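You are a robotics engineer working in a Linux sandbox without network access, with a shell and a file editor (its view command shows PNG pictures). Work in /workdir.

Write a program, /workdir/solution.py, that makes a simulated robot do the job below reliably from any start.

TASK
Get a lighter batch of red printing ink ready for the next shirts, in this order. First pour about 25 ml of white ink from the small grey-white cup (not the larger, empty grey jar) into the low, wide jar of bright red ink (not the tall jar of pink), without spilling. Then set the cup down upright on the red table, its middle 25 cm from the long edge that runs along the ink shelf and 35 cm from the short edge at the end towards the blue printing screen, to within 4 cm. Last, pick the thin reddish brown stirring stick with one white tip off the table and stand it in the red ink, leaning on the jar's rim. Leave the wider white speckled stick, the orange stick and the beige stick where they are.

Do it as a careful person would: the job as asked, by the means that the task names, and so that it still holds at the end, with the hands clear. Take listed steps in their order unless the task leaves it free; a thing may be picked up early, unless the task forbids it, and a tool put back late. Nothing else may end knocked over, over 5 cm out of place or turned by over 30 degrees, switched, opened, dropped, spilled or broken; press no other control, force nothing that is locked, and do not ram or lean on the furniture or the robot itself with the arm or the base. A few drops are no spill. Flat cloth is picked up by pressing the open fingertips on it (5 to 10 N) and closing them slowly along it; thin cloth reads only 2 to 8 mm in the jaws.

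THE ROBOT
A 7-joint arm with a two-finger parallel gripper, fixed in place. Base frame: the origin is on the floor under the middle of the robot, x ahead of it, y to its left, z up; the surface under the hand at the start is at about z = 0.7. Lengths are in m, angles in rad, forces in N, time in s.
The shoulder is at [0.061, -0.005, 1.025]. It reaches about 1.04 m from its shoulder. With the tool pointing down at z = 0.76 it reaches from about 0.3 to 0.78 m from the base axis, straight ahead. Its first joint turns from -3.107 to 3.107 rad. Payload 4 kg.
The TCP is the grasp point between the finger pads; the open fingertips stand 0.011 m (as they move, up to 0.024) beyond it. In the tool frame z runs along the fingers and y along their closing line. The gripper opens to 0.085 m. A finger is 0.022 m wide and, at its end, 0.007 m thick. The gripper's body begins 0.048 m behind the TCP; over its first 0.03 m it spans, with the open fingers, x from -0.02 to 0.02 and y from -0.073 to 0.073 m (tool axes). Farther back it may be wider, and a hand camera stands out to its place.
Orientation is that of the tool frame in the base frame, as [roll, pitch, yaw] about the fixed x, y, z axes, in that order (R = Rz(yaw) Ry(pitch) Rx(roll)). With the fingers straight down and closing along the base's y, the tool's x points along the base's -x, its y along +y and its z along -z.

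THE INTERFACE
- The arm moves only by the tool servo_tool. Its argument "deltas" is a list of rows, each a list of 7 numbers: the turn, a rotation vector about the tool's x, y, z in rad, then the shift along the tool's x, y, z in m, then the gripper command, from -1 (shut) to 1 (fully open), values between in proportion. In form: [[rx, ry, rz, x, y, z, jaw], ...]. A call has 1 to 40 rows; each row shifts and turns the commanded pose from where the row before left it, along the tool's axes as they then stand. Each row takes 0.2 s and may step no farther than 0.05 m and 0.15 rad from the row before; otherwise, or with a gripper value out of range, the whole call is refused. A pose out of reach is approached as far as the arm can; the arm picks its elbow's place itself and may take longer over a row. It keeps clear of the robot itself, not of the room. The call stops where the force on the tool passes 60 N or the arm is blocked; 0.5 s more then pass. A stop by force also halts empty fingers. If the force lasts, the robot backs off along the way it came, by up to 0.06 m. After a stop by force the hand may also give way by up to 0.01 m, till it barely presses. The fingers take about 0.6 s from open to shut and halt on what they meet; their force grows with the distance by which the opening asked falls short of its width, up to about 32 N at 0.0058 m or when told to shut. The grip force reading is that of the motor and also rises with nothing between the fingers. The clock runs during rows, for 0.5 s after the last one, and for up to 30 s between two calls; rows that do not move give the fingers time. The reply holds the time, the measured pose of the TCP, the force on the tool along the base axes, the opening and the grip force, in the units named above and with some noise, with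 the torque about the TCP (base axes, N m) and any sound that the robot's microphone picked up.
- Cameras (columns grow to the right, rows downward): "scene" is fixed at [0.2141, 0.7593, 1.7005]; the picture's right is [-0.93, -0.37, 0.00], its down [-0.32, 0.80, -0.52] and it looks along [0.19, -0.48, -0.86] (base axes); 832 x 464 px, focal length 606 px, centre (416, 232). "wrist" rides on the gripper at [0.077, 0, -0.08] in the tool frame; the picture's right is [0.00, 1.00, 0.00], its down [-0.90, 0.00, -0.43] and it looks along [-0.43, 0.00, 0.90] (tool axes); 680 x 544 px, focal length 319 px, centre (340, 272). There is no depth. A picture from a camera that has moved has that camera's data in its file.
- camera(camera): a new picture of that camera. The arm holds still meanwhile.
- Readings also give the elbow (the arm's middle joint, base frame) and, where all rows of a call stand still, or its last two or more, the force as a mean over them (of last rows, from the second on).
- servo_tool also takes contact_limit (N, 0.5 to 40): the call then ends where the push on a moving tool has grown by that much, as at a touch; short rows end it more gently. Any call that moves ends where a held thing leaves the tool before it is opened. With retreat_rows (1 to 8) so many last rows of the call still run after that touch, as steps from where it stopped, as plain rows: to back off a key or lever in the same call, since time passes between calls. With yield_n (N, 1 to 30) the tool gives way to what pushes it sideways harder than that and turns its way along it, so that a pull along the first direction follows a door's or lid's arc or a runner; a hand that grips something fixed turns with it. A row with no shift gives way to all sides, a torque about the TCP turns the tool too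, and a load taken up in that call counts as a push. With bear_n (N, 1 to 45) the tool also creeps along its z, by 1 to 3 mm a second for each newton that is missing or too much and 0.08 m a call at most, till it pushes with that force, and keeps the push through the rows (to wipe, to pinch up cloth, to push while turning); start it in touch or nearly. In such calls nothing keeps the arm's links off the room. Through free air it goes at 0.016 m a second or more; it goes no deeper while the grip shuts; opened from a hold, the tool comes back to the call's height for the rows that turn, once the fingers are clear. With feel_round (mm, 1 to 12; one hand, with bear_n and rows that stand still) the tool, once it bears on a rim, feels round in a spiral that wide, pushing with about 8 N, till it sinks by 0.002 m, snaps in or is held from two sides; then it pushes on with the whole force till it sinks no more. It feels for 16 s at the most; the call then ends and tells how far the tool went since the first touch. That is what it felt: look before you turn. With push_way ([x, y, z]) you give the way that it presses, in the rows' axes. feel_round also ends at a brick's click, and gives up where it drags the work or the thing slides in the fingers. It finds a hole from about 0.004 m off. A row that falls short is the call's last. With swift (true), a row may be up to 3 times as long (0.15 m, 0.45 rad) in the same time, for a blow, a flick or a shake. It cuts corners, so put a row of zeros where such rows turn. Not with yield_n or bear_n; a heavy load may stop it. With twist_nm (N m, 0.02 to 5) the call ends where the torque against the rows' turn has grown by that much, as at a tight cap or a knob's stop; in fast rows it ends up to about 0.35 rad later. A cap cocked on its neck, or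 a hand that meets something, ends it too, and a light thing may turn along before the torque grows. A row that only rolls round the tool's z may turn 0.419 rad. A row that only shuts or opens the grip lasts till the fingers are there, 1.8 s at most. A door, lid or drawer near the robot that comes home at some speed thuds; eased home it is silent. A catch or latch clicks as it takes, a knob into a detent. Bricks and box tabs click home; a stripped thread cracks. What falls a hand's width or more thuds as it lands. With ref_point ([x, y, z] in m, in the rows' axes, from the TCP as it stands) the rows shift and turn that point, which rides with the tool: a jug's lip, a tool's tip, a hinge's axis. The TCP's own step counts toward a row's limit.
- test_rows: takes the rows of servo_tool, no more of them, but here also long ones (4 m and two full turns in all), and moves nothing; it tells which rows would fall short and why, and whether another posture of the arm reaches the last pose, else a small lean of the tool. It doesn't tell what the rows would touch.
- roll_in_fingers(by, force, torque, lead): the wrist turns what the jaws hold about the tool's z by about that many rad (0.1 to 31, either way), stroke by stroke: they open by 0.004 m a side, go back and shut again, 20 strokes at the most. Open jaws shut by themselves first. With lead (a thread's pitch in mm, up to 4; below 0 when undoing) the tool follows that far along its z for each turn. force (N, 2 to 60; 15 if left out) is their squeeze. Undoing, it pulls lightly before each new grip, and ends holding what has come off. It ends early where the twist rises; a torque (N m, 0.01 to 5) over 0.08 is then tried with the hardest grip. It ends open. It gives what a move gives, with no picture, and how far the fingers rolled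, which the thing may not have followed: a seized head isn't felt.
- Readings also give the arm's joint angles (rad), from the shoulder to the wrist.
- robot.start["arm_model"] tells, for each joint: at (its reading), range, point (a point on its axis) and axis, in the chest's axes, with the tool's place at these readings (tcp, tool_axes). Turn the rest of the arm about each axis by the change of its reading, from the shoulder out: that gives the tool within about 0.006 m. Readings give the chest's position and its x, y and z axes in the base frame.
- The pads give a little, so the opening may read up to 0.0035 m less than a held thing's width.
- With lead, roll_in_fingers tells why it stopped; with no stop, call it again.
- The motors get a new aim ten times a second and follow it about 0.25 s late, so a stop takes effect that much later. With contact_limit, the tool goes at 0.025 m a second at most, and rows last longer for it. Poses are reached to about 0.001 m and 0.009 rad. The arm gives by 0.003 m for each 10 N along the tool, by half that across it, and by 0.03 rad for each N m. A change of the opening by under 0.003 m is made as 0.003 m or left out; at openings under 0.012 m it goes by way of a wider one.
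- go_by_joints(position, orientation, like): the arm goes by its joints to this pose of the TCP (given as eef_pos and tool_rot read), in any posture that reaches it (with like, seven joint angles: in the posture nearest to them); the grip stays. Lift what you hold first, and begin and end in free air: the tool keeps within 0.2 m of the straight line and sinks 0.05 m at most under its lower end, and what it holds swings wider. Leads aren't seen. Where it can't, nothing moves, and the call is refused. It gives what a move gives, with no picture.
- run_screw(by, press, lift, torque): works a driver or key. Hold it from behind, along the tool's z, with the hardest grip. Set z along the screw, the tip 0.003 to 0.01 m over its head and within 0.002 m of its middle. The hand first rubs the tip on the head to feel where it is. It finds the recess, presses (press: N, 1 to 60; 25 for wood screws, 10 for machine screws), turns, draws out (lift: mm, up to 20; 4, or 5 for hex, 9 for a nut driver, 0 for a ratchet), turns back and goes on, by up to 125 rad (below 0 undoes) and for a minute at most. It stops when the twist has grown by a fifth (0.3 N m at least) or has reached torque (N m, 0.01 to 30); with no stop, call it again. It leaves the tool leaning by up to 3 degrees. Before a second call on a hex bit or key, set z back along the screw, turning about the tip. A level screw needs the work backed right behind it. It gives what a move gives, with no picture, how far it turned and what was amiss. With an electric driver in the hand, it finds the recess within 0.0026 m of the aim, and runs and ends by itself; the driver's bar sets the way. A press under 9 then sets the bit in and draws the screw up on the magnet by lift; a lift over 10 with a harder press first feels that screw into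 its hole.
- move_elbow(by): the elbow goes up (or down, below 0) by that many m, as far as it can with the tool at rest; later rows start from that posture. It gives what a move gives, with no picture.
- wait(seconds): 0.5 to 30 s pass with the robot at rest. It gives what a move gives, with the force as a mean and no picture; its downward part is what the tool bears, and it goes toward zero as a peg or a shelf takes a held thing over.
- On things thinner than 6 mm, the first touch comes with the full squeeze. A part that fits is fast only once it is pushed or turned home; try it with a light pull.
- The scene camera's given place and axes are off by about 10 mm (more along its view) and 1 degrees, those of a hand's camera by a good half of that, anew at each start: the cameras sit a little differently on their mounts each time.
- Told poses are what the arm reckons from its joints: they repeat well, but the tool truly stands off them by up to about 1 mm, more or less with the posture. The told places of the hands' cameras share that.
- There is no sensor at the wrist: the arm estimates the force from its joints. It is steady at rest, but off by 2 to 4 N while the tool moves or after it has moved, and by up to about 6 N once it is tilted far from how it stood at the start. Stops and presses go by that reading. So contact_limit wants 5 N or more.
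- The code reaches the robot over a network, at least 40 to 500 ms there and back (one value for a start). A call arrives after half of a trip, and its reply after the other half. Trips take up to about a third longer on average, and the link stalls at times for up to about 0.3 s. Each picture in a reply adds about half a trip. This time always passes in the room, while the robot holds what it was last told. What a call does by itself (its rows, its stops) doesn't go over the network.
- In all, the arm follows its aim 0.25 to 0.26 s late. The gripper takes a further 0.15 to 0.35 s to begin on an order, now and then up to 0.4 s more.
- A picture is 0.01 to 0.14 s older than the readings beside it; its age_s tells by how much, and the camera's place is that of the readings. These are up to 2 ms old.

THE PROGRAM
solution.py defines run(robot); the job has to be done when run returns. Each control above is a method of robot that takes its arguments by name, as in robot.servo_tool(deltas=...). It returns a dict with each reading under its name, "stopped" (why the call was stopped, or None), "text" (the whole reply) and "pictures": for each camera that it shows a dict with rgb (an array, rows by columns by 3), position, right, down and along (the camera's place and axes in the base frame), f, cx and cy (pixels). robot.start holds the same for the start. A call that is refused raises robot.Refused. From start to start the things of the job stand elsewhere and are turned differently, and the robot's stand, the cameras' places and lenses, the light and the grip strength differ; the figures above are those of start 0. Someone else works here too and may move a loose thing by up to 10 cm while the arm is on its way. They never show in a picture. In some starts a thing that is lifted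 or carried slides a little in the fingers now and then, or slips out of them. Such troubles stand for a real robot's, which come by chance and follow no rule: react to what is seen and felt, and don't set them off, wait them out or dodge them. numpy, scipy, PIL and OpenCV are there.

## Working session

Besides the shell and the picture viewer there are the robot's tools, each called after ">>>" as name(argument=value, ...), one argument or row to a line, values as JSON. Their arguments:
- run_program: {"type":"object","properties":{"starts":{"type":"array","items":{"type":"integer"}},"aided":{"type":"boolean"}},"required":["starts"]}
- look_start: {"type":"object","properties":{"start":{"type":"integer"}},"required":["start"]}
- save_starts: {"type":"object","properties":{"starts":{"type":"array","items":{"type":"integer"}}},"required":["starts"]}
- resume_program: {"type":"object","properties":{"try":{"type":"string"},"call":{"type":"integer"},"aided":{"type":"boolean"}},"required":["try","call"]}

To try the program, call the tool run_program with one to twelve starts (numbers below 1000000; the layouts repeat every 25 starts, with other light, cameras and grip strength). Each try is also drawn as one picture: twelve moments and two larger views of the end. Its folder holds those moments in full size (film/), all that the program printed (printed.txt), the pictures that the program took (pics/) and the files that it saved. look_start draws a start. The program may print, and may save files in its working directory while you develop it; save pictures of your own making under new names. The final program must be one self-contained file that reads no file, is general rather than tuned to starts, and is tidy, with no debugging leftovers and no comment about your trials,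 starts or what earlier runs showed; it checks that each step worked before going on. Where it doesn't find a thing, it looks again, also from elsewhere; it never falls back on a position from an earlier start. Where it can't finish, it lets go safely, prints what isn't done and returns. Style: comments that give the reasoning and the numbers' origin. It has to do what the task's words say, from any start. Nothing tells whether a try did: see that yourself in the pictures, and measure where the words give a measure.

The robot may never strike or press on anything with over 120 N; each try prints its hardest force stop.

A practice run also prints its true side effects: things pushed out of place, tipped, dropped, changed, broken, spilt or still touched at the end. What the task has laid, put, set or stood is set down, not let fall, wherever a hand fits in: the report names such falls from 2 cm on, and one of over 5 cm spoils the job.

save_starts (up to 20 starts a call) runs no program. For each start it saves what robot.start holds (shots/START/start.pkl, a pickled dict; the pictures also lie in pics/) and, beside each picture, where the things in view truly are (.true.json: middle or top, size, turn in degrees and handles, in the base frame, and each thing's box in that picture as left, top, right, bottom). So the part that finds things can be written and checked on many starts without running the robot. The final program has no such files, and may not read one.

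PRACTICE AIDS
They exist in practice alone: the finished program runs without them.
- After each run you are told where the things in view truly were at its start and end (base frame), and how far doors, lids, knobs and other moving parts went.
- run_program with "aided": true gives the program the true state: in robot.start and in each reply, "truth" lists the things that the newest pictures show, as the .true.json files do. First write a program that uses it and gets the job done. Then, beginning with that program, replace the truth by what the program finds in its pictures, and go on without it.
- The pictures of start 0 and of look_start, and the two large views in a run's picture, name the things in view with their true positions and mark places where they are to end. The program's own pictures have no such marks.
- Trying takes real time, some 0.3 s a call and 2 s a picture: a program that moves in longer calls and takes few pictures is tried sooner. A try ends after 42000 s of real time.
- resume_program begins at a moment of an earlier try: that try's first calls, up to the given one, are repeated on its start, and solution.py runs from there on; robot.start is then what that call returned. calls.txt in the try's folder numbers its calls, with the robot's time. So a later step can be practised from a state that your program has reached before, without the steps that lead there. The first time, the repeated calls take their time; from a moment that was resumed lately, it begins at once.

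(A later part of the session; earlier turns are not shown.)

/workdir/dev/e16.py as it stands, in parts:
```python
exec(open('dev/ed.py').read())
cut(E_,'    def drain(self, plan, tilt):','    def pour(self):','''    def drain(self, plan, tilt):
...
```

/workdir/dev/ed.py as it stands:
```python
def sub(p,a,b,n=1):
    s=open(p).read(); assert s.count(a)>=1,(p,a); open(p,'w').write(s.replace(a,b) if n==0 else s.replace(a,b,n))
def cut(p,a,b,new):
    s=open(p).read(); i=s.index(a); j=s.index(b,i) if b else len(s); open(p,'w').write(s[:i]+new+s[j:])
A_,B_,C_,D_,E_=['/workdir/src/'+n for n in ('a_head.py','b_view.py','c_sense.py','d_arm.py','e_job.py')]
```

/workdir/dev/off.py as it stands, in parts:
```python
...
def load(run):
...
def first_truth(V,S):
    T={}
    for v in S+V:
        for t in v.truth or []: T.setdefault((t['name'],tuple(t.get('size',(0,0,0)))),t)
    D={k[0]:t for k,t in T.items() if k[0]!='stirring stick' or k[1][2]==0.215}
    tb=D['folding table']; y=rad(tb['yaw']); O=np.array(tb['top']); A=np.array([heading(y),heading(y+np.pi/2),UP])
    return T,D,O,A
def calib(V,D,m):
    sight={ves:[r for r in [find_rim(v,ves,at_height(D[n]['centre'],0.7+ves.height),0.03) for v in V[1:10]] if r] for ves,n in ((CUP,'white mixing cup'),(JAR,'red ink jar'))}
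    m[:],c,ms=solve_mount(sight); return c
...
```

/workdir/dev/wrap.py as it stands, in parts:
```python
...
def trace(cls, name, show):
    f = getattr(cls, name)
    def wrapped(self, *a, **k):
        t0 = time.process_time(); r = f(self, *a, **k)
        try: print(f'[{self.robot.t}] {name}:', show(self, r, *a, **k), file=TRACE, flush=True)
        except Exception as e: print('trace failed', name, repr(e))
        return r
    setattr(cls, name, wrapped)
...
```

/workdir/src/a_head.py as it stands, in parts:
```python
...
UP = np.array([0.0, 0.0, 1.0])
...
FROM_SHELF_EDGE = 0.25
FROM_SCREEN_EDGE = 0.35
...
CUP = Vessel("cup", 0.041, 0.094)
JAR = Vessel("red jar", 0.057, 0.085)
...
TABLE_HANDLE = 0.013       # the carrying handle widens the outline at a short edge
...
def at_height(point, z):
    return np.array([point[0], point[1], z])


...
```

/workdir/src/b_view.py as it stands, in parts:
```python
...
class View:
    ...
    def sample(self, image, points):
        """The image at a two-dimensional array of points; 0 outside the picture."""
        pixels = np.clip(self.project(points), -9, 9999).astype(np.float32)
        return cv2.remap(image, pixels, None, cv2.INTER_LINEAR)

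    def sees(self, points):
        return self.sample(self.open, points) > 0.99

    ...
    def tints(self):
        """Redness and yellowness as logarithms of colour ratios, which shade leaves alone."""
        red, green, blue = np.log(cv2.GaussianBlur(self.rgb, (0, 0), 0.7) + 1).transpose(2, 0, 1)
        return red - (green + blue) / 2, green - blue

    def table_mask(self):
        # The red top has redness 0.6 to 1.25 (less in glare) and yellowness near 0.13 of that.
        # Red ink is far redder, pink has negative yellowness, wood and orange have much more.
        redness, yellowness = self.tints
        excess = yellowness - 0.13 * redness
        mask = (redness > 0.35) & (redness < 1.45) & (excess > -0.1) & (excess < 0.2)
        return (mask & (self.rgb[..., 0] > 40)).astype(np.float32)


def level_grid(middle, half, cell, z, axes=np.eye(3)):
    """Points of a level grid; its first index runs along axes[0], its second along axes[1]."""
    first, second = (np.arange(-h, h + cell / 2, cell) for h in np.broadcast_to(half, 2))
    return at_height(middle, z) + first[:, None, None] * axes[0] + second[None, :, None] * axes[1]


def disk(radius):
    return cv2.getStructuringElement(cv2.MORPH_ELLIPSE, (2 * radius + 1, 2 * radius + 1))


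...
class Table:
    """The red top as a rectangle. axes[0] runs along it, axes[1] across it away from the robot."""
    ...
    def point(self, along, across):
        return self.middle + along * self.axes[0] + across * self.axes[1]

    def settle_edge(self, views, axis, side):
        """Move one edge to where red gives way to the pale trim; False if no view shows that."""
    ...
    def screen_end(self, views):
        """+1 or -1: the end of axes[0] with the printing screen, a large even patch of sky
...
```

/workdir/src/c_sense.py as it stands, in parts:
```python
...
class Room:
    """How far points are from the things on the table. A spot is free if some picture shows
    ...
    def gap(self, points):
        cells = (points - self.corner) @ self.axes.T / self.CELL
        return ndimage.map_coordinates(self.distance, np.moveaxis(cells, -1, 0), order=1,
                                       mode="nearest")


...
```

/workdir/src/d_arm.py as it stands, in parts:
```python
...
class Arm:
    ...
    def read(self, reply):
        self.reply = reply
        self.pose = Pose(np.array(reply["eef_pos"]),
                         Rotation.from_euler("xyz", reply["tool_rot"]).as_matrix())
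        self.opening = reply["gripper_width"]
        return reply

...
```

```bash
cd /workdir && for d in runs/033_*; do echo $d; grep -E "drain:|watch|check_cup" $d/trace.txt | tail -6 | sed -E 's/.*\] (watch_tipped_cup|check_cup|drain): //' | cut -c1-110; done; grep -l "table's edges" runs/*/printed.txt
```

```text
runs/033_start53
(True, 'aim', 76.69, 'fill', 135.9)
('paste', 'tilt', 64.54, 'true', 65, [-0.1, -0.0, -21.9], 0.0788)
(None, 'tilt', 64.74, 'true', 65, [0.1, 0.4, -21.8], 0.0788)
('runny', 'tilt', 64.73, 'true', 65, [0.2, 0.0, -21.8], 0.0788)
('runny', 'tilt', 64.7, 'true', 65, [-0.2, 0.1, -21.7], 0.0788)
('hold', [0.2, -0.2, -21.4], 'ml', None, 'w', 0.0788, 27.3, ([-0.5, 0.5, -0.1], 0))
runs/033_start54
(True, 'aim', 76.12, 'fill', 138.4)
('paste', 'tilt', 64.2, 'true', 64, [-1.5, -0.6, -20.3], 0.0783)
(None, 'tilt', 63.98, 'true', 64, [-1.2, -0.8, -20.2], 0.0783)
('runny', 'tilt', 64.47, 'true', 64, [-1.2, -0.3, -19.9], 0.0783)
('runny', 'tilt', 63.89, 'true', 64, [-1.3, -0.7, -20.4], 0.0783)
('hold', [-2.7, -0.6, -19.2], 'ml', None, 'w', 0.0772, 36.7, ([-0.7, -0.7, -0.5], 0))
runs/033_start75
(True, 'aim', 73.41, 'fill', 150.4)
('paste', 'tilt', 61.16, 'true', 61, [0.5, -0.4, -18.9], 0.0791)
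(None, 'tilt', 55.15, 'true', 61, [-0.9, -0.0, -20.6], 0.0791)
(None, 'tilt', 61.36, 'true', 68, [-0.9, -0.0, -20.6], 0.0791)
(None, 'tilt', 61.45, 'true', 68, [-0.9, -0.0, -20.6], 0.0791)
('hold', [-0.3, -0.9, -21.5], 'ml', None, 'w', 0.0791, 33.4, ([3.3, 1.1, 1.0], 9))
runs/033_start76
('runny', 'tilt', 59.08, 'true', 59, [-0.9, 0.7, -20.8], 0.0792)
('runny', 'tilt', 58.75, 'true', 59, [-0.9, 0.5, -20.9], 0.0792)
('runny', 'tilt', 58.76, 'true', 59, [-0.9, 0.5, -20.6], 0.0792)
('runny', 'tilt', 58.55, 'true', 59, [-0.8, 0.3, -20.5], 0.0792)
('hold', [-0.8, 0.2, -21.7], 'ml', 112.7, 'w', 0.0792, 30.9, ([-0.9, 0.1, 1.1], 1))
('hold', [-0.7, 0.2, -21.7], 'ml', 112.7, 'w', 0.0792, 30.9, ([-1.0, 0.0, 1.1], 1))
runs/033_start77
(True, 'aim', 78.71, 'fill', 127.0)
('paste', 'tilt', 66.72, 'true', 67, [-0.0, 0.0, -21.1], 0.08)
('runny', 'tilt', 67.0, 'true', 67, [0.1, -0.1, -21.5], 0.08)
('runny', 'tilt', 66.36, 'true', 66, [0.1, -0.4, -21.6], 0.08)
('runny', 'tilt', 67.03, 'true', 67, [0.1, 0.5, -21.5], 0.08)
('hold', [-0.6, 0.2, -19.9], 'ml', None, 'w', 0.08, 29.3, ([0.7, -0.6, 0.4], 0))
runs/033_start80
(True, 'aim', 80.87, 'fill', 117.5)
('paste', 'tilt', 68.74, 'true', 69, [-0.1, 1.2, -21.4], 0.08)
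('runny', 'tilt', 69.05, 'true', 69, [0.0, 1.3, -22.0], 0.08)
('runny', 'tilt', 68.78, 'true', 69, [0.2, 1.6, -21.3], 0.08)
('runny', 'tilt', 68.98, 'true', 69, [0.2, 1.2, -21.9], 0.08)
('hold', [-0.2, 1.4, -20.7], 'ml', None, 'w', 0.08, 29.6, ([0.3, -1.2, -0.6], 0))
runs/033_start81
('runny', 'tilt', 62.26, 'true', 62, [-2.4, 1.4, -17.7], 0.0771)
('runny', 'tilt', 62.26, 'true', 62, [-2.8, 1.5, -18.3], 0.0771)
('runny', 'tilt', 59.05, 'true', 59, [-3.4, 0.8, -17.2], 0.0771)
('runny', 'tilt', 62.41, 'true', 62, [-2.0, 1.3, -16.5], 0.0771)
('hold', [-2.2, 1.8, -16.0], 'ml', None, 'w', 0.0771, 35.3, ([-1.5, -0.7, 0.3], 0))
('hold', [-2.2, 1.8, -16.0], 'ml', None, 'w', 0.0771, 35.3, ([-1.5, -0.7, 0.3], 0))
runs/033_start82
(True, 'aim', 80.13, 'fill', 120.8)
('paste', 'tilt', 68.35, 'true', 68, [0.7, 0.5, -23.2], 0.0781)
(None, 'tilt', 68.02, 'true', 68, [0.7, 0.2, -22.5], 0.0781)
('runny', 'tilt', 68.15, 'true', 68, [0.8, 0.5, -22.8], 0.0781)
('runny', 'tilt', 67.95, 'true', 68, [0.7, 0.5, -22.6], 0.0781)
('hold', [0.6, 0.6, -22.1], 'ml', None, 'w', 0.0781, 35.6, ([3.1, -1.4, 1.4], 0))
runs/033_start84
(True, 'aim', 79.58, 'fill', 123.2)
('paste', 'tilt', 67.47, 'true', 68, [-0.1, -0.4, -20.5], 0.0793)
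('runny', 'tilt', 67.83, 'true', 68, [-0.2, -0.3, -20.9], 0.0793)
('runny', 'tilt', 67.66, 'true', 67, [-0.1, -0.0, -20.9], 0.0793)
('runny', 'tilt', 67.72, 'true', 68, [-0.4, 0.2, -20.3], 0.0793)
('hold', [-0.5, 0.2, -19.9], 'ml', None, 'w', 0.0793, 27.0, ([0.3, 0.2, 0.3], 0))
runs/033_start85
(True, 'aim', 77.75, 'fill', 131.3)
(None, 'tilt', 65.74, 'true', 66, [-0.3, -0.6, -21.5], 0.0801)
('runny', 'tilt', 65.54, 'true', 65, [-0.4, -0.6, -21.8], 0.0801)
('runny', 'tilt', 65.84, 'true', 66, [-0.4, -0.8, -21.8], 0.0801)
('runny', 'tilt', 64.32, 'true', 64, [-2.3, -0.3, -21.4], 0.0796)
('hold', [-3.4, -1.1, -20.9], 'ml', None, 'w', 0.0796, 30.2, ([-1.1, 0.4, -0.3], 0))
runs/033_start86
(True, 'aim', 76.58, 'fill', 136.4)
('paste', 'tilt', 64.65, 'true', 65, [0.4, 0.4, -21.7], 0.0784)
('runny', 'tilt', 64.72, 'true', 65, [-0.6, 0.2, -21.3], 0.0775)
('runny', 'tilt', 64.38, 'true', 64, [-0.3, 0.4, -21.0], 0.0775)
('runny', 'tilt', 63.44, 'true', 63, [-0.0, 0.3, -21.0], 0.0775)
('hold', [-1.0, 0.3, -19.7], 'ml', None, 'w', 0.0775, 28.1, ([0.3, -0.9, -1.0], 0))
runs/033_start87
(True, 'aim', 79.85, 'fill', 122.0)
('paste', 'tilt', 65.87, 'true', 66, [0.3, 0.4, -15.5], 0.0772)
(None, 'tilt', 68.17, 'true', 68, [0.3, 0.4, -15.5], 0.0772)
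(None, 'tilt', 67.74, 'true', 68, [0.3, 0.4, -15.5], 0.0772)
(None, 'tilt', 67.78, 'true', 68, [0.3, 0.4, -15.5], 0.0772)
('hold', [0.6, 1.2, -14.0], 'ml', None, 'w', 0.0772, 28.0, ([-1.4, -1.7, -0.2], 2))
runs/008_start6/printed.txt
runs/009_start10/printed.txt
runs/009_start11/printed.txt
runs/009_start12/printed.txt
runs/009_start2/printed.txt
runs/009_start3/printed.txt
runs/009_start6/printed.txt
runs/009_start8/printed.txt
runs/009_start9/printed.txt
runs/033_start86/printed.txt
```

```bash
cd /workdir && cat > t95.py <<'EOF'
exec(open('dev/off.py').read())
run=sys.argv[1]
V,S,m=load(run)
T,D,O,A=first_truth(V,S); calib(V,D,m)
for i,v in enumerate(V[:45]): print(i,v.read['t'],v.tag[-60:])
ims=[]
for i in eval(sys.argv[2]):
    v=V[i]; im=v.rgb.astype(np.uint8).copy(); ims.append(im)
    ims.append(np.dstack([v.table_mask()*255,(v.tints[0]<0.25)*255,0*v.open]).astype(np.uint8))
rows=[np.hstack(ims[k:k+2]) for k in range(0,len(ims),2)]
cv2.imwrite('v/m.png',np.vstack(rows)[...,::-1])
EOF
python3 t95.py 033_start86 "[2,12]"
```

```text
0 0.0 start
1 7.7 look_towards/look_from/look/look
2 10.8 look_towards/look_from/look/look
3 13.6 look_towards/look_from/look/look
4 17.9 look_at/look_from/look/look
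5 22.1 look_at/look_from/look/look
6 27.1 look_at/look_from/look/look
7 32.1 look_at/look_from/look/look
8 38.0 look_at/look_from/look/look
9 42.6 look_at/look_from/look/look
10 47.0 look_at/look_from/look/look
11 53.2 look_at/look_from/look/look
12 58.7 look_at/look_from/look/look
13 68.5 look_towards/look_from/look/look
14 71.4 look_towards/look_from/look/look
15 74.4 look_towards/look_from/look/look
16 82.5 look_at/look_from/look/look
17 86.3 look_at/look_from/look/look
18 90.7 look_at/look_from/look/look
19 95.8 look_at/look_from/look/look
20 101.7 look_at/look_from/look/look
21 106.3 look_at/look_from/look/look
22 110.8 look_at/look_from/look/look
23 116.9 look_at/look_from/look/look
24 123.3 look_at/look_from/look/look
25 133.7 look_towards/look_from/look/look
26 136.6 look_towards/look_from/look/look
27 139.5 look_towards/look_from/look/look
28 150.4 look_at/look_from/look/look
29 154.0 look_at/look_from/look/look
30 158.5 look_at/look_from/look/look
31 163.6 look_at/look_from/look/look
32 169.6 look_at/look_from/look/look
33 174.3 look_at/look_from/look/look
34 178.7 look_at/look_from/look/look
35 184.9 look_at/look_from/look/look
36 195.1 look_at/look_from/look/look
37 201.4 look_at/look_from/look/look
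38 208.8 look_at/look_from/look/look
39 212.7 <lambda>/confirm/look/look
40 218.3 <lambda>/confirm/look/look
41 224.2 pour/take_cup/check_cup/look
42 244.1 look_at/look_from/look/look
43 247.9 <lambda>/confirm/look/look
44 253.5 <lambda>/confirm/look/look
```

View /workdir/v/m.png

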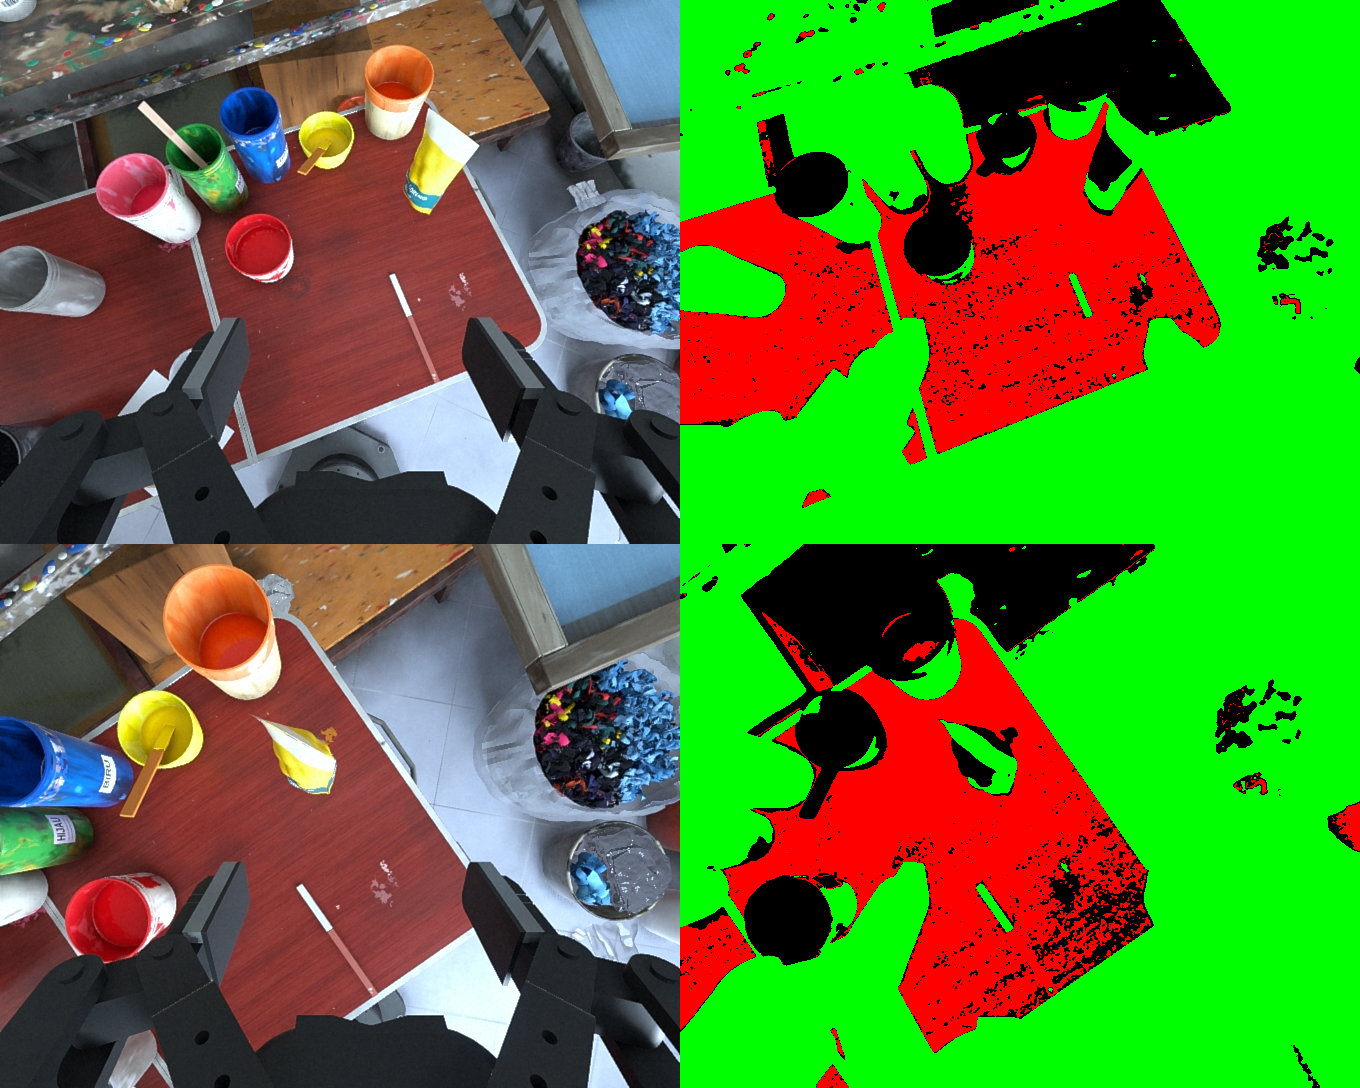

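```bash
cd /workdir && ls shots | wc -l && ls runs/*/log.pkl | wc -l && cat > t96.py <<'EOF'
exec(open('dev/off.py').read())
seen=set(); out=[]
for p in sorted(glob.glob('runs/*/log.pkl'),reverse=True):
    run=p.split('/')[1]; s=int(run.split('start')[1])
    if s in seen: continue
    try:
        V,S,m=load(run); T,D,O,A=first_truth(V,S)
    except Exception as e: continue
    if len(V)<4: continue
    seen.add(s)
    row=[s]
    for vs in (V[1:4],S[:1]):
        ex=[];re=[]
        for v in vs:
            g=level_grid(O,(0.55,0.27),0.005,0.7,A); r=v.sample(v.tints[0],g); y=v.sample(v.tints[1],g)
            ok=v.sees(g)&(r>0.35)&(r<1.45)
            ex.append((y-0.13*r)[ok]); re.append(r[ok])
        ex=np.concatenate(ex); re=np.concatenate(re)
        row+= [*np.percentile(ex,[10,50,90]),np.median(re)]
    out.append(row)
out=np.array(out); np.set_printoptions(precision=3,suppress=True,linewidth=200)
print(len(out)); o=out[np.argsort(out[:,2])]; print(o[:10]); print(o[-10:])
o=out[np.argsort(out[:,6])]; print(o[:5]); print(o[-5:])
EOF
python3 t96.py
```

```text
13
159
68
[[ 86.     -0.095  -0.065   0.03    0.89   -0.079  -0.052  -0.001   0.888]
 [ 82.     -0.089  -0.061   0.051   1.03   -0.061  -0.028   0.038   0.942]
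 [ 76.     -0.072  -0.037   0.102   1.014  -0.061  -0.025   0.055   0.994]
 [177.     -0.066  -0.032   0.057   0.986  -0.047  -0.027   0.041   0.82 ]
 [155.     -0.056  -0.029   0.064   1.     -0.08   -0.042  -0.      0.936]
 [100.     -0.055  -0.028   0.063   0.971  -0.024  -0.003   0.065   0.984]
 [  7.     -0.056  -0.024   0.075   1.021  -0.028  -0.005   0.071   1.02 ]
 [104.     -0.053  -0.02    0.101   1.05   -0.049  -0.025   0.034   0.975]
 [  9.     -0.052  -0.018   0.076   1.003  -0.072  -0.042   0.095   0.85 ]
 [ 26.     -0.046  -0.015   0.098   1.032   0.009   0.042   0.252   1.019]]
[[132.     -0.004   0.024   0.135   1.026  -0.025  -0.006   0.053   1.024]
 [129.     -0.017   0.025   0.163   1.1    -0.005   0.014   0.152   0.898]
 [ 51.     -0.003   0.026   0.125   1.111  -0.081  -0.058   0.003   0.762]
 [ 27.      0.      0.03    0.143   1.086  -0.044   0.      0.05    0.991]
 [ 87.     -0.001   0.031   0.136   1.039  -0.041  -0.013   0.053   1.   ]
 [ 55.      0.007   0.04    0.153   1.1    -0.022   0.002   0.117   0.986]
 [111.      0.009   0.044   0.136   1.136  -0.06   -0.03    0.03    0.88 ]
 [126.      0.019   0.05    0.144   1.12   -0.      0.03    0.077   1.025]
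 [131.      0.022   0.056   0.18    1.094   0.018   0.051   0.142   1.123]
 [ 54.      0.047   0.085   0.213   1.114  -0.027  -0.      0.068   1.005]]
[[ 51.     -0.003   0.026   0.125   1.111  -0.081  -0.058   0.003   0.762]
 [ 86.     -0.095  -0.065   0.03    0.89   -0.079  -0.052  -0.001   0.888]
 [152.     -0.042  -0.012   0.101   1.019  -0.075  -0.045   0.002   0.991]
 [155.     -0.056  -0.029   0.064   1.     -0.08   -0.042  -0.      0.936]
 [  9.     -0.052  -0.018   0.076   1.003  -0.072  -0.042   0.095   0.85 ]]
[[110.     -0.044  -0.01    0.074   0.977  -0.013   0.032   0.14    1.114]
 [134.     -0.05   -0.012   0.077   0.989   0.004   0.039   0.166   1.101]
 [ 26.     -0.046  -0.015   0.098   1.032   0.009   0.042   0.252   1.019]
 [131.      0.022   0.056   0.18    1.094   0.018   0.051   0.142   1.123]
 [130.     -0.018   0.011   0.088   1.029   0.015   0.063   0.274   1.164]]
```

```bash
cd /workdir && cat > t97.py <<'EOF'
exec(open('dev/off.py').read())
seen=set(); out=[]
for p in sorted(glob.glob('runs/*/log.pkl'),reverse=True):
    run=p.split('/')[1]; s=int(run.split('start')[1])
    if s in seen: continue
    try:
        V,S,m=load(run); T,D,O,A=first_truth(V,S)
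    except Exception as e: continue
    if len(V)<4: continue
    seen.add(s)
    ex=[];re=[];pal=[]
    for v in V[1:4]:
        g=level_grid(O,(0.55,0.27),0.005,0.7,A); r=v.sample(v.tints[0],g); y=v.sample(v.tints[1],g)
        ok=v.sees(g)&(r>0.35)&(r<1.45)
        ex.append((y-0.13*r)[ok]); re.append(r[ok])
    for v in V[:6]:
        c=np.log(v.rgb[500:540,290:390].mean((0,1))); pal.append([c[0]-(c[1]+c[2])/2,c[1]-c[2],np.exp(c[1])])
    out.append([s,np.median(np.concatenate(ex)),np.median(np.concatenate(re)),*np.mean(pal,0),*np.std(pal,0)])
out=np.array(out); np.set_printoptions(precision=3,suppress=True,linewidth=200)
o=out[np.argsort(out[:,1])]; print(o[:6]); print(o[-6:]); print(out.mean(0),out.std(0)); print(np.corrcoef(out[:,1:5].T))
EOF
python3 t97.py
```

```text
[[ 86.     -0.065   0.89   -0.131  -0.064  40.028   0.027   0.018   4.109]
 [ 82.     -0.061   1.03    0.035  -0.051  38.324   0.062   0.019  10.137]
 [ 76.     -0.037   1.014   0.008  -0.053  73.703   0.092   0.044  25.175]
 [177.     -0.032   0.986   0.102   0.027  82.431   0.25    0.143  33.884]
 [155.     -0.029   1.      0.141  -0.025  89.758   0.239   0.039  32.818]
 [100.     -0.028   0.971  -0.001  -0.035  91.69    0.073   0.032  22.976]]
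[[ 87.      0.031   1.039   0.058   0.056  42.87    0.043   0.032  15.061]
 [ 55.      0.04    1.1     0.264   0.055  57.123   0.281   0.042  16.584]
 [111.      0.044   1.136   0.356   0.055  70.813   0.404   0.06   25.134]
 [126.      0.05    1.12    0.21    0.109 103.574   0.151   0.161  37.327]
 [131.      0.056   1.094   0.18    0.077  69.817   0.043   0.02   23.797]
 [ 54.      0.085   1.114   0.138   0.11   48.767   0.056   0.023  15.082]]
[87.103  0.004  1.042  0.154  0.026 70.187  0.193  0.067 21.495] [54.479  0.024  0.04   0.1    0.039 17.309  0.112  0.05   8.321]
[[1.    0.721 0.473 0.733]
 [0.721 1.    0.555 0.581]
 [0.473 0.555 1.    0.653]
 [0.733 0.581 0.653 1.   ]]
```

```bash
cd /workdir && sed -i 's|c=np.log(v.rgb\[500:540,290:390\].mean((0,1)));|hand=cv2.dilate(v.open,disk(14))==0; px=cv2.blur(v.rgb,(5,5))[hand]; lg=np.log(px+1); c=np.median(lg-lg[:,1:2],0)+np.median(lg[:,1]);|' t97.py && python3 t97.py
```

```text
[[ 86.     -0.065   0.89   -0.131  -0.069  44.28    0.026   0.016   4.667]
 [ 82.     -0.061   1.03    0.007  -0.056  40.3     0.03    0.017   8.799]
 [ 76.     -0.037   1.014  -0.007  -0.04   46.1     0.029   0.016  11.32 ]
 [177.     -0.032   0.986   0.005  -0.039  61.88    0.092   0.023  10.863]
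 [155.     -0.029   1.      0.018  -0.017  53.087   0.036   0.015  15.106]
 [100.     -0.028   0.971  -0.019  -0.023  66.263   0.029   0.015  16.662]]
[[ 87.      0.031   1.039   0.049   0.045  48.06    0.033   0.022  13.021]
 [ 55.      0.04    1.1     0.105   0.057  45.047   0.042   0.021  11.375]
 [111.      0.044   1.136   0.175   0.072  56.433   0.057   0.021  13.952]
 [126.      0.05    1.12    0.164   0.068  71.667   0.03    0.012   6.452]
 [131.      0.056   1.094   0.144   0.078  54.76    0.023   0.012  19.392]
 [ 54.      0.085   1.114   0.108   0.1    52.82    0.037   0.022  14.518]]
[87.103  0.004  1.042  0.056  0.015 52.282  0.044  0.018 10.394] [54.479  0.024  0.04   0.049  0.029  7.995  0.029  0.004  4.64 ]
[[1.    0.721 0.772 0.965]
 [0.721 1.    0.795 0.673]
 [0.772 0.795 1.    0.827]
 [0.965 0.673 0.827 1.   ]]
```

```bash
cd /workdir && cat > t98.py <<'EOF'
exec(open('dev/off.py').read())
from multiprocessing import Pool
def one(run):
    try:
        V,S,m=load(run); T,D,O,A=first_truth(V,S)
        if len(V)<13: return None
        calib(V,D,m)
    except Exception as e: return None
    vs=V[:12]
    try:
        t=Table(vs); end=t.screen_end(vs) or int(np.sign(t.axes[0]@A[0]))
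        ok=[t.settle_edge(vs,0,end),t.settle_edge(vs,1,1)]
        spot=t.point(end*(t.half[0]+TABLE_HANDLE-FROM_SCREEN_EDGE),t.half[1]-FROM_SHELF_EDGE)
        rims=[(at_height(D[n]['centre'],0.7+v.height),v.radius) for v,n in ((CUP,'white mixing cup'),(JAR,'red ink jar'))]
        room=Room(t,V[:14],rims)
        return run,ok,np.round((spot-O)@A[:2].T*1e3).tolist(),np.round(t.half*1e3).tolist(),int((room.distance[...,3]==0).sum()), np.round([room.gap(np.array([r+0.0*UP]))[0]*1e3 for r,_ in rims]).tolist()
    except Retry as e: return run,str(e)
seen={}
for p in sorted(glob.glob('runs/*/log.pkl'),reverse=True):
    run=p.split('/')[1]; seen.setdefault(int(run.split('start')[1]),run)
with Pool(4) as P: R=[r for r in P.map(one,sorted(seen.values())) if r]
pickle.dump(R,open(sys.argv[1],'wb'))
EOF
nproc; time python3 t98.py v/tab_old.pkl
python3 - <<'EOF'
exec(open('dev/ed.py').read())
cut(B_,'    def table_mask(self):','def level_grid','''    def table_mask(self):
        # The red top has redness 0.6 to 1.25 (less in glare) and yellowness near 0.13 of that.
        # Red ink is far redder, pink has negative yellowness, wood and orange have much more.
        redness, yellowness = self.tints
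        red = (redness > 0.35) & (redness < 1.45) & (self.rgb[..., 0] > 40)
        excess = yellowness - 0.13 * redness
        cast = np.median(np.append(excess[red & (abs(excess) < 0.15)], 0))     # of camera and light
        return (red & (excess > cast - 0.1) & (excess < cast + 0.2)).astype(np.float32)


''')
EOF
time python3 t98.py v/tab_new.pkl
python3 - <<'EOF'
import pickle
a=pickle.load(open('/workdir/v/tab_old.pkl','rb')); b=pickle.load(open('/workdir/v/tab_new.pkl','rb'))
import numpy as np
print(len(a))
for x,y in zip(a,b):
    if len(x)<3 or len(y)<3 or x[1]!=y[1] or not all(y[1]) or np.abs(np.subtract(x[2],y[2])).max()>2 or np.abs(np.subtract(x[3],y[3])).max()>8 or abs(x[4]-y[4])>60: print(x,'\n',y)
s=np.array([y[2] for y in b if len(y)>2 and all(y[1])]); print(s.min(0),s.max(0),s.mean(0))
EOF
```

```text
2
68
('016_start27', [False, False], [100.0, 210.0], [594.0, 353.0], 5080, [53.0, 109.0]) 
 ('016_start27', [False, False], [100.0, 219.0], [596.0, 359.0], 5262, [49.0, 107.0])
('017_start2', [True, True], [121.0, 141.0], [591.0, 308.0], 4150, [72.0, 108.0]) 
 ('017_start2', [True, True], [121.0, 140.0], [590.0, 308.0], 4088, [74.0, 108.0])
('018_start5', [True, True], [119.0, 142.0], [590.0, 307.0], 4058, [94.0, 130.0]) 
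 ('018_start5', [True, True], [119.0, 138.0], [590.0, 305.0], 4161, [94.0, 130.0])
('019_start57', [True, True], [121.0, 138.0], [592.0, 307.0], 3991, [82.0, 130.0]) 
 ('019_start57', [True, True], [121.0, 141.0], [592.0, 308.0], 4197, [81.0, 130.0])
('022_start126', [True, True], [121.0, 122.0], [592.0, 306.0], 3743, [105.0, 167.0]) 
 ('022_start126', [True, True], [122.0, 136.0], [592.0, 307.0], 3795, [99.0, 167.0])
('023_start108', [True, True], [122.0, 131.0], [592.0, 303.0], 4179, [136.0, 125.0]) 
 ('023_start108', [True, True], [121.0, 138.0], [591.0, 307.0], 4080, [136.0, 124.0])
('032_start177', [True, True], [126.0, 117.0], [594.0, 308.0], 3987, [81.0, 109.0]) 
 ('032_start177', [True, True], [121.0, 137.0], [592.0, 307.0], 3931, [80.0, 109.0])
('033_start76', [True, True], [119.0, 125.0], [590.0, 303.0], 4247, [101.0, 169.0]) 
 ('033_start76', [True, True], [120.0, 129.0], [590.0, 304.0], 4264, [101.0, 169.0])
('033_start86', [True, True], [118.0, 145.0], [589.0, 283.0], 4211, [74.0, 92.0]) 
 ('033_start86', [True, True], [118.0, 140.0], [588.0, 307.0], 4144, [74.0, 103.0])
[116. 121.] [126. 145.] [119.64179104 139.43283582]
real	1m8.076s
user	2m2.918s
sys	0m8.308s

real	1m14.236s
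user	2m10.672s
sys	0m7.815s
```

```bash
cd /workdir && cat > t99.py <<'EOF'
exec(open('dev/off.py').read())
b=pickle.load(open('/workdir/v/tab_new.pkl','rb'))
for y in b:
    if abs(y[2][1]-140)>5:
        V,S,m=load(y[0]); T,D,O,A=first_truth(V,S); calib(V,D,m)
        t=Table(V[:12]); print(y, 'angle err', np.degrees(np.arcsin(t.axes[0]@A[1])).round(2), np.round(m*1e3,1), [l.strip()[:90] for l in open(f'runs/{y[0]}/trace.txt') if 'find_spot' in l or 'calibrate' in l])
EOF
python3 t99.py
```

```text
Traceback (most recent call last):
  File "/workdir/t99.py", line 6, in <module>
    t=Table(V[:12]); print(y, 'angle err', np.degrees(np.arcsin(t.axes[0]@A[1])).round(2), np.round(m*1e3,1), [l.strip()[:90] for l in open(f'runs/{y[0]}/trace.txt') if 'find_spot' in l or 'calibrate' in l])
                                                                                                                                       ~~~~^^^^^^^^^^^^^^^^^^^^^^^^^^
FileNotFoundError: [Errno 2] No such file or directory: 'runs/009_start11/trace.txt'
```

```bash
cd /workdir && sed -i "s|for l in open(f'runs/{y\[0\]}/trace.txt')|for p in glob.glob(f'runs/{y[0]}/trace.txt') for l in open(p)|" t99.py && python3 t99.py; grep -h find_spot runs/02*/trace.txt runs/03*/trace.txt | sed -E "s/.*uv', \[([0-9.]+), ([0-9.]+)\].*/\2/" | sort -n | awk '{printf "%s ", $1}'
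```

```text
('009_start11', [True, True], [120.0, 121.0], [586.0, 302.0], 3676, [74.0, 100.0]) angle err -1.5 [-0.2  1.5 11.2 -8.5  0.2 -0.2] []
('016_start27', [False, False], [100.0, 219.0], [596.0, 359.0], 5262, [49.0, 107.0]) angle err 7.25 [ 1.   3.8 16.  11.5 -5.9 -1.2] ["[48.0] calibrate: ('mount', [1.1, 4.4, 14.5], [0.76, -0.34, -0.07], [-0.5, -1.9, -0.6], [-", "[48.0] find_spot: ('uv', [118.5, 137.3], 'half', [591.3, 306.4])"]
('027_start137', [True, True], [120.0, 132.0], [589.0, 304.0], 4059, [102.0, 154.0]) angle err -1.0 [2.2 0.3 5.9 6.7 1.1 8.1] ["[50.6] calibrate: ('mount', [2.1, -0.0, 6.8], [0.33, 0.07, 0.47], [0.5, -0.5, -2.1], [-0.1", "[50.6] find_spot: ('uv', [120.1, 130.9], 'half', [587.9, 303.6])"]
('033_start76', [True, True], [120.0, 129.0], [590.0, 304.0], 4264, [101.0, 169.0]) angle err -1.0 [-0.1  0.5  2.9  6.7  0.8 -1.5] ["[52.2] calibrate: ('mount', [-0.1, 0.8, 2.2], [0.44, 0.05, -0.06], [-1.3, -0.2, 0.7], [-1.", "[52.2] find_spot: ('uv', [124.8, 122.7], 'half', [593.1, 305.1])"]
111.6 118.2 120.7 122.7 125.6 126.2 128.3 130.4 130.9 131.0 131.2 131.4 133.1 133.4 133.6 135.6 136.4 136.5 136.6 136.7 136.8 137.2 137.6 137.6 137.7 137.8 138.2 138.3 138.4 138.5 138.8 139.0 139.0 139.0 139.0 139.1 139.1 139.5 139.5 139.6 139.6 139.7 140.3 140.5 140.8 140.8 140.9 140.9 140.9 141.0 141.0 141.1 141.1 141.2 141.2 141.3 141.4 141.4 141.4 141.4 141.5 141.5 141.5 141.6 141.6 141.6 141.7 141.9 142.0 142.0 142.9 143.6 143.7 143.8 143.8 144.0 144.0 144.3 145.0 145.0 145.3 145.4 145.6 147.1 147.1 147.1 147.1 
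```

```bash
cd /workdir && grep find_spot runs/02*/trace.txt runs/03*/trace.txt | awk -F'[][,]' '{ if ($5+0<132 && $5+0>0) print }' | cut -c1-130; grep find_spot runs/02*/trace.txt runs/03*/trace.txt | grep -E ", 1[12][0-9]\.[0-9]\], 'half" | cut -c1-140
```

```text
runs/020_start54/trace.txt:[50.4] find_spot: ('uv', [119.3, 136.8], 'half', [590.9, 306.6])
runs/020_start75/trace.txt:[46.0] find_spot: ('uv', [117.7, 139.0], 'half', [590.9, 307.0])
runs/020_start76/trace.txt:[49.5] find_spot: ('uv', [123.7, 120.7], 'half', [592.7, 305.8])
runs/020_start77/trace.txt:[49.3] find_spot: ('uv', [120.8, 143.8], 'half', [592.4, 309.7])
runs/020_start80/trace.txt:[52.2] find_spot: ('uv', [122.8, 133.4], 'half', [592.0, 305.0])
runs/020_start81/trace.txt:[54.0] find_spot: ('uv', [120.9, 141.6], 'half', [592.5, 309.5])
runs/020_start82/trace.txt:[48.4] find_spot: ('uv', [123.5, 136.6], 'half', [592.5, 306.1])
runs/020_start84/trace.txt:[48.7] find_spot: ('uv', [119.8, 140.8], 'half', [591.1, 307.8])
runs/020_start85/trace.txt:[51.2] find_spot: ('uv', [117.7, 139.1], 'half', [590.6, 306.9])
runs/020_start86/trace.txt:[50.6] find_spot: ('uv', [119.7, 133.1], 'half', [589.3, 302.2])
runs/020_start87/trace.txt:[47.9] find_spot: ('uv', [119.4, 133.6], 'half', [589.2, 304.6])
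runs/021_start100/trace.txt:[55.3] find_spot: ('uv', [118.6, 141.0], 'half', [591.3, 308.1])
runs/021_start101/trace.txt:[50.7] find_spot: ('uv', [121.3, 141.7], 'half', [593.1, 308.5])
runs/021_start102/trace.txt:[50.6] find_spot: ('uv', [117.5, 141.4], 'half', [591.4, 308.5])
runs/021_start104/trace.txt:[50.1] find_spot: ('uv', [118.1, 139.6], 'half', [590.8, 307.9])
runs/021_start105/trace.txt:[53.0] find_spot: ('uv', [122.8, 137.2], 'half', [591.9, 306.2])
runs/021_start106/trace.txt:[55.3] find_spot: ('uv', [121.0, 144.0], 'half', [592.5, 308.0])
runs/021_start107/trace.txt:[49.3] find_spot: ('uv', [120.8, 141.6], 'half', [593.5, 308.3])
runs/021_start108/trace.txt:[55.8] find_spot: ('uv', [121.4, 137.7], 'half', [592.0, 306.6])
runs/021_start109/trace.txt:[50.8] find_spot: ('uv', [119.1, 140.9], 'half', [590.7, 307.8])
runs/021_start110/trace.txt:[54.3] find_spot: ('uv', [117.7, 141.4], 'half', [590.8, 308.1])
runs/021_start111/trace.txt:[49.4] find_spot: ('uv', [120.0, 137.8], 'half', [591.8, 306.4])
runs/021_start53/trace.txt:[57.8] find_spot: ('uv', [117.6, 141.5], 'half', [590.5, 308.7])
runs/022_start107/trace.txt:[49.4] find_spot: ('uv', [120.9, 139.0], 'half', [593.2, 307.6])
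runs/022_start110/trace.txt:[54.3] find_spot: ('uv', [117.7, 141.2], 'half', [590.7, 307.9])
runs/022_start111/trace.txt:[49.4] find_spot: ('uv', [117.7, 141.4], 'half', [590.7, 308.1])
runs/022_start125/trace.txt:[48.2] find_spot: ('uv', [119.9, 140.5], 'half', [593.1, 307.9])
runs/022_start126/trace.txt:[47.4] find_spot: ('uv', [120.2, 125.6], 'half', [592.3, 307.7])
runs/022_start127/trace.txt:[49.1] find_spot: ('uv', [118.2, 139.7], 'half', [590.2, 305.9])
runs/022_start128/trace.txt:[58.6] find_spot: ('uv', [119.5, 143.8], 'half', [592.1, 307.9])
runs/022_start129/trace.txt:[47.1] find_spot: ('uv', [119.2, 142.9], 'half', [591.3, 307.8])
runs/022_start130/trace.txt:[53.5] find_spot: ('uv', [120.9, 147.1], 'half', [592.1, 309.2])
runs/022_start131/trace.txt:[64.9] find_spot: ('uv', [119.0, 142.0], 'half', [594.0, 309.5])
runs/022_start133/trace.txt:[51.7] find_spot: ('uv', [120.0, 138.2], 'half', [591.4, 306.4])
runs/022_start134/trace.txt:[51.2] find_spot: ('uv', [118.9, 143.6], 'half', [591.1, 309.2])
runs/023_start106/trace.txt:[55.5] find_spot: ('uv', [121.0, 144.0], 'half', [592.5, 308.0])
runs/023_start107/trace.txt:[49.4] find_spot: ('uv', [121.3, 139.0], 'half', [593.5, 307.4])
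runs/023_start108/trace.txt:[56.0] find_spot: ('uv', [122.4, 131.0], 'half', [591.8, 303.5])
runs/023_start110/trace.txt:[54.8] find_spot: ('uv', [117.7, 141.5], 'half', [590.8, 308.1])
runs/023_start111/trace.txt:[49.7] find_spot: ('uv', [117.7, 141.9], 'half', [590.8, 308.3])
runs/023_start127/trace.txt:[49.4] find_spot: ('uv', [122.9, 128.3], 'half', [591.4, 302.9])
runs/023_start130/trace.txt:[54.9] find_spot: ('uv', [122.0, 145.4], 'half', [592.8, 308.4])
runs/023_start131/trace.txt:[65.3] find_spot: ('uv', [119.6, 141.6], 'half', [593.6, 309.3])
runs/023_start132/trace.txt:[53.2] find_spot: ('uv', [121.4, 140.3], 'half', [592.1, 307.8])
runs/023_start134/trace.txt:[51.4] find_spot: ('uv', [119.1, 140.9], 'half', [590.9, 307.8])
runs/023_start135/trace.txt:[53.3] find_spot: ('uv', [118.6, 141.1], 'half', [591.1, 308.0])
runs/023_start137/trace.txt:[51.2] find_spot: ('uv', [120.1, 131.2], 'half', [588.7, 303.7])
runs/026_start127/trace.txt:[49.5] find_spot: ('uv', [118.9, 136.5], 'half', [590.2, 304.6])
runs/026_start130/trace.txt:[55.3] find_spot: ('uv', [120.9, 147.1], 'half', [592.1, 309.2])
runs/027_start127/trace.txt:[48.7] find_spot: ('uv', [119.8, 141.1], 'half', [590.7, 306.7])
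runs/027_start130/trace.txt:[54.6] find_spot: ('uv', [121.8, 145.3], 'half', [592.9, 308.3])
runs/027_start134/trace.txt:[50.6] find_spot: ('uv', [119.1, 140.9], 'half', [590.8, 307.8])
runs/027_start137/trace.txt:[50.6] find_spot: ('uv', [120.1, 130.9], 'half', [587.9, 303.6])
runs/027_start152/trace.txt:[49.1] find_spot: ('uv', [118.5, 141.2], 'half', [591.3, 308.3])
runs/027_start155/trace.txt:[57.9] find_spot: ('uv', [117.1, 141.5], 'half', [590.6, 308.1])
runs/027_start159/trace.txt:[49.7] find_spot: ('uv', [118.0, 142.0], 'half', [592.7, 308.4])
runs/027_start161/trace.txt:[60.4] find_spot: ('uv', [122.3, 138.3], 'half', [592.1, 307.4])
runs/028_start127/trace.txt:[49.2] find_spot: ('uv', [118.9, 136.4], 'half', [590.3, 304.7])
runs/028_start130/trace.txt:[53.0] find_spot: ('uv', [121.7, 145.0], 'half', [592.8, 308.2])
runs/029_start127/trace.txt:[49.5] find_spot: ('uv', [118.2, 138.8], 'half', [590.5, 305.5])
runs/029_start130/trace.txt:[54.7] find_spot: ('uv', [121.5, 145.0], 'half', [592.8, 308.2])
runs/030_start127/trace.txt:[48.6] find_spot: ('uv', [123.2, 126.2], 'half', [591.2, 303.5])
runs/030_start130/trace.txt:[54.4] find_spot: ('uv', [121.8, 145.6], 'half', [592.9, 308.5])
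runs/030_start175/trace.txt:[49.3] find_spot: ('uv', [119.2, 139.0], 'half', [591.4, 306.9])
runs/030_start176/trace.txt:[49.4] find_spot: ('uv', [119.5, 135.6], 'half', [590.8, 305.8])
runs/030_start184/trace.txt:[48.5] find_spot: ('uv', [120.2, 140.8], 'half', [591.2, 307.8])
runs/031_start127/trace.txt:[49.2] find_spot: ('uv', [118.1, 130.4], 'half', [589.2, 302.9])
runs/031_start130/trace.txt:[54.9] find_spot: ('uv', [122.9, 147.1], 'half', [593.1, 309.2])
runs/031_start177/trace.txt:[49.4] find_spot: ('uv', [127.3, 111.6], 'half', [594.7, 306.4])
runs/031_start179/trace.txt:[53.1] find_spot: ('uv', [121.2, 139.5], 'half', [592.3, 307.9])
runs/031_start186/trace.txt:[48.4] find_spot: ('uv', [122.0, 137.6], 'half', [592.0, 306.6])
runs/032_start127/trace.txt:[49.0] find_spot: ('uv', [118.7, 138.4], 'half', [589.8, 305.6])
runs/032_start130/trace.txt:[53.1] find_spot: ('uv', [120.9, 147.1], 'half', [592.1, 309.2])
runs/032_start177/trace.txt:[50.7] find_spot: ('uv', [125.6, 118.2], 'half', [593.7, 308.1])
runs/032_start179/trace.txt:[53.3] find_spot: ('uv', [121.2, 139.5], 'half', [592.3, 307.9])
runs/033_start53/trace.txt:[57.7] find_spot: ('uv', [117.6, 141.4], 'half', [590.5, 308.4])
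runs/033_start54/trace.txt:[51.9] find_spot: ('uv', [121.3, 136.7], 'half', [591.8, 306.6])
runs/033_start75/trace.txt:[48.3] find_spot: ('uv', [117.7, 141.0], 'half', [592.2, 308.0])
runs/033_start76/trace.txt:[52.2] find_spot: ('uv', [124.8, 122.7], 'half', [593.1, 305.1])
runs/033_start77/trace.txt:[52.0] find_spot: ('uv', [120.8, 143.7], 'half', [592.4, 309.6])
runs/033_start80/trace.txt:[54.9] find_spot: ('uv', [123.0, 131.4], 'half', [592.1, 304.4])
runs/033_start81/trace.txt:[56.7] find_spot: ('uv', [121.9, 144.3], 'half', [593.0, 311.0])
runs/033_start82/trace.txt:[50.2] find_spot: ('uv', [124.1, 138.5], 'half', [592.9, 307.0])
runs/033_start84/trace.txt:[51.3] find_spot: ('uv', [119.8, 141.3], 'half', [591.1, 308.0])
runs/033_start85/trace.txt:[54.2] find_spot: ('uv', [117.7, 139.1], 'half', [590.7, 306.9])
runs/033_start86/trace.txt:[184.9] find_spot: ('uv', [117.5, 139.6], 'half', [589.3, 298.4])
runs/033_start87/trace.txt:[50.3] find_spot: ('uv', [119.5, 137.6], 'half', [589.9, 306.4])
runs/020_start76/trace.txt:[49.5] find_spot: ('uv', [123.7, 120.7], 'half', [592.7, 305.8])
runs/022_start126/trace.txt:[47.4] find_spot: ('uv', [120.2, 125.6], 'half', [592.3, 307.7])
runs/023_start127/trace.txt:[49.4] find_spot: ('uv', [122.9, 128.3], 'half', [591.4, 302.9])
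runs/030_start127/trace.txt:[48.6] find_spot: ('uv', [123.2, 126.2], 'half', [591.2, 303.5])
runs/031_start177/trace.txt:[49.4] find_spot: ('uv', [127.3, 111.6], 'half', [594.7, 306.4])
runs/032_start177/trace.txt:[50.7] find_spot: ('uv', [125.6, 118.2], 'half', [593.7, 308.1])
runs/033_start76/trace.txt:[52.2] find_spot: ('uv', [124.8, 122.7], 'half', [593.1, 305.1])
```

```bash
cd /workdir && cat > t100.py <<'EOF'
exec(open('dev/off.py').read())
ims=[]
for run in sys.argv[1:]:
    V,S,m=load(run); T,D,O,A=first_truth(V,S); calib(V,D,m)
    t=Table(V[:12]); print('angle err', np.degrees(np.arcsin(t.axes[0]@A[1])).round(2))
    cell=0.002; grid=level_grid(O,(0.7,0.42),cell,0.7,A); out=np.zeros(grid.shape[:2]+(3,),np.uint8)
    for view in V[:12]:
        mask=(view.sample(view.table_mask(),grid)>0.5).astype(np.uint8)
        labels,_=ndimage.label(cv2.morphologyEx(mask,cv2.MORPH_OPEN,disk(17)))
        top=(labels>0)&(np.bincount(labels.ravel())[labels]*cell**2>0.04)
        out[top,0]=np.maximum(out[top,0],90)
        o=top&~ndimage.binary_erosion(top)&ndimage.binary_erosion(view.sees(grid),disk(7))
        out[o]=255
    ims.append(out.transpose(1,0,2)[::-1])
cv2.imwrite('v/m.png',np.vstack(ims)[...,::-1])
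EOF
python3 t100.py 031_start177 033_start76
```

```text
angle err 7.75
angle err -1.0
```

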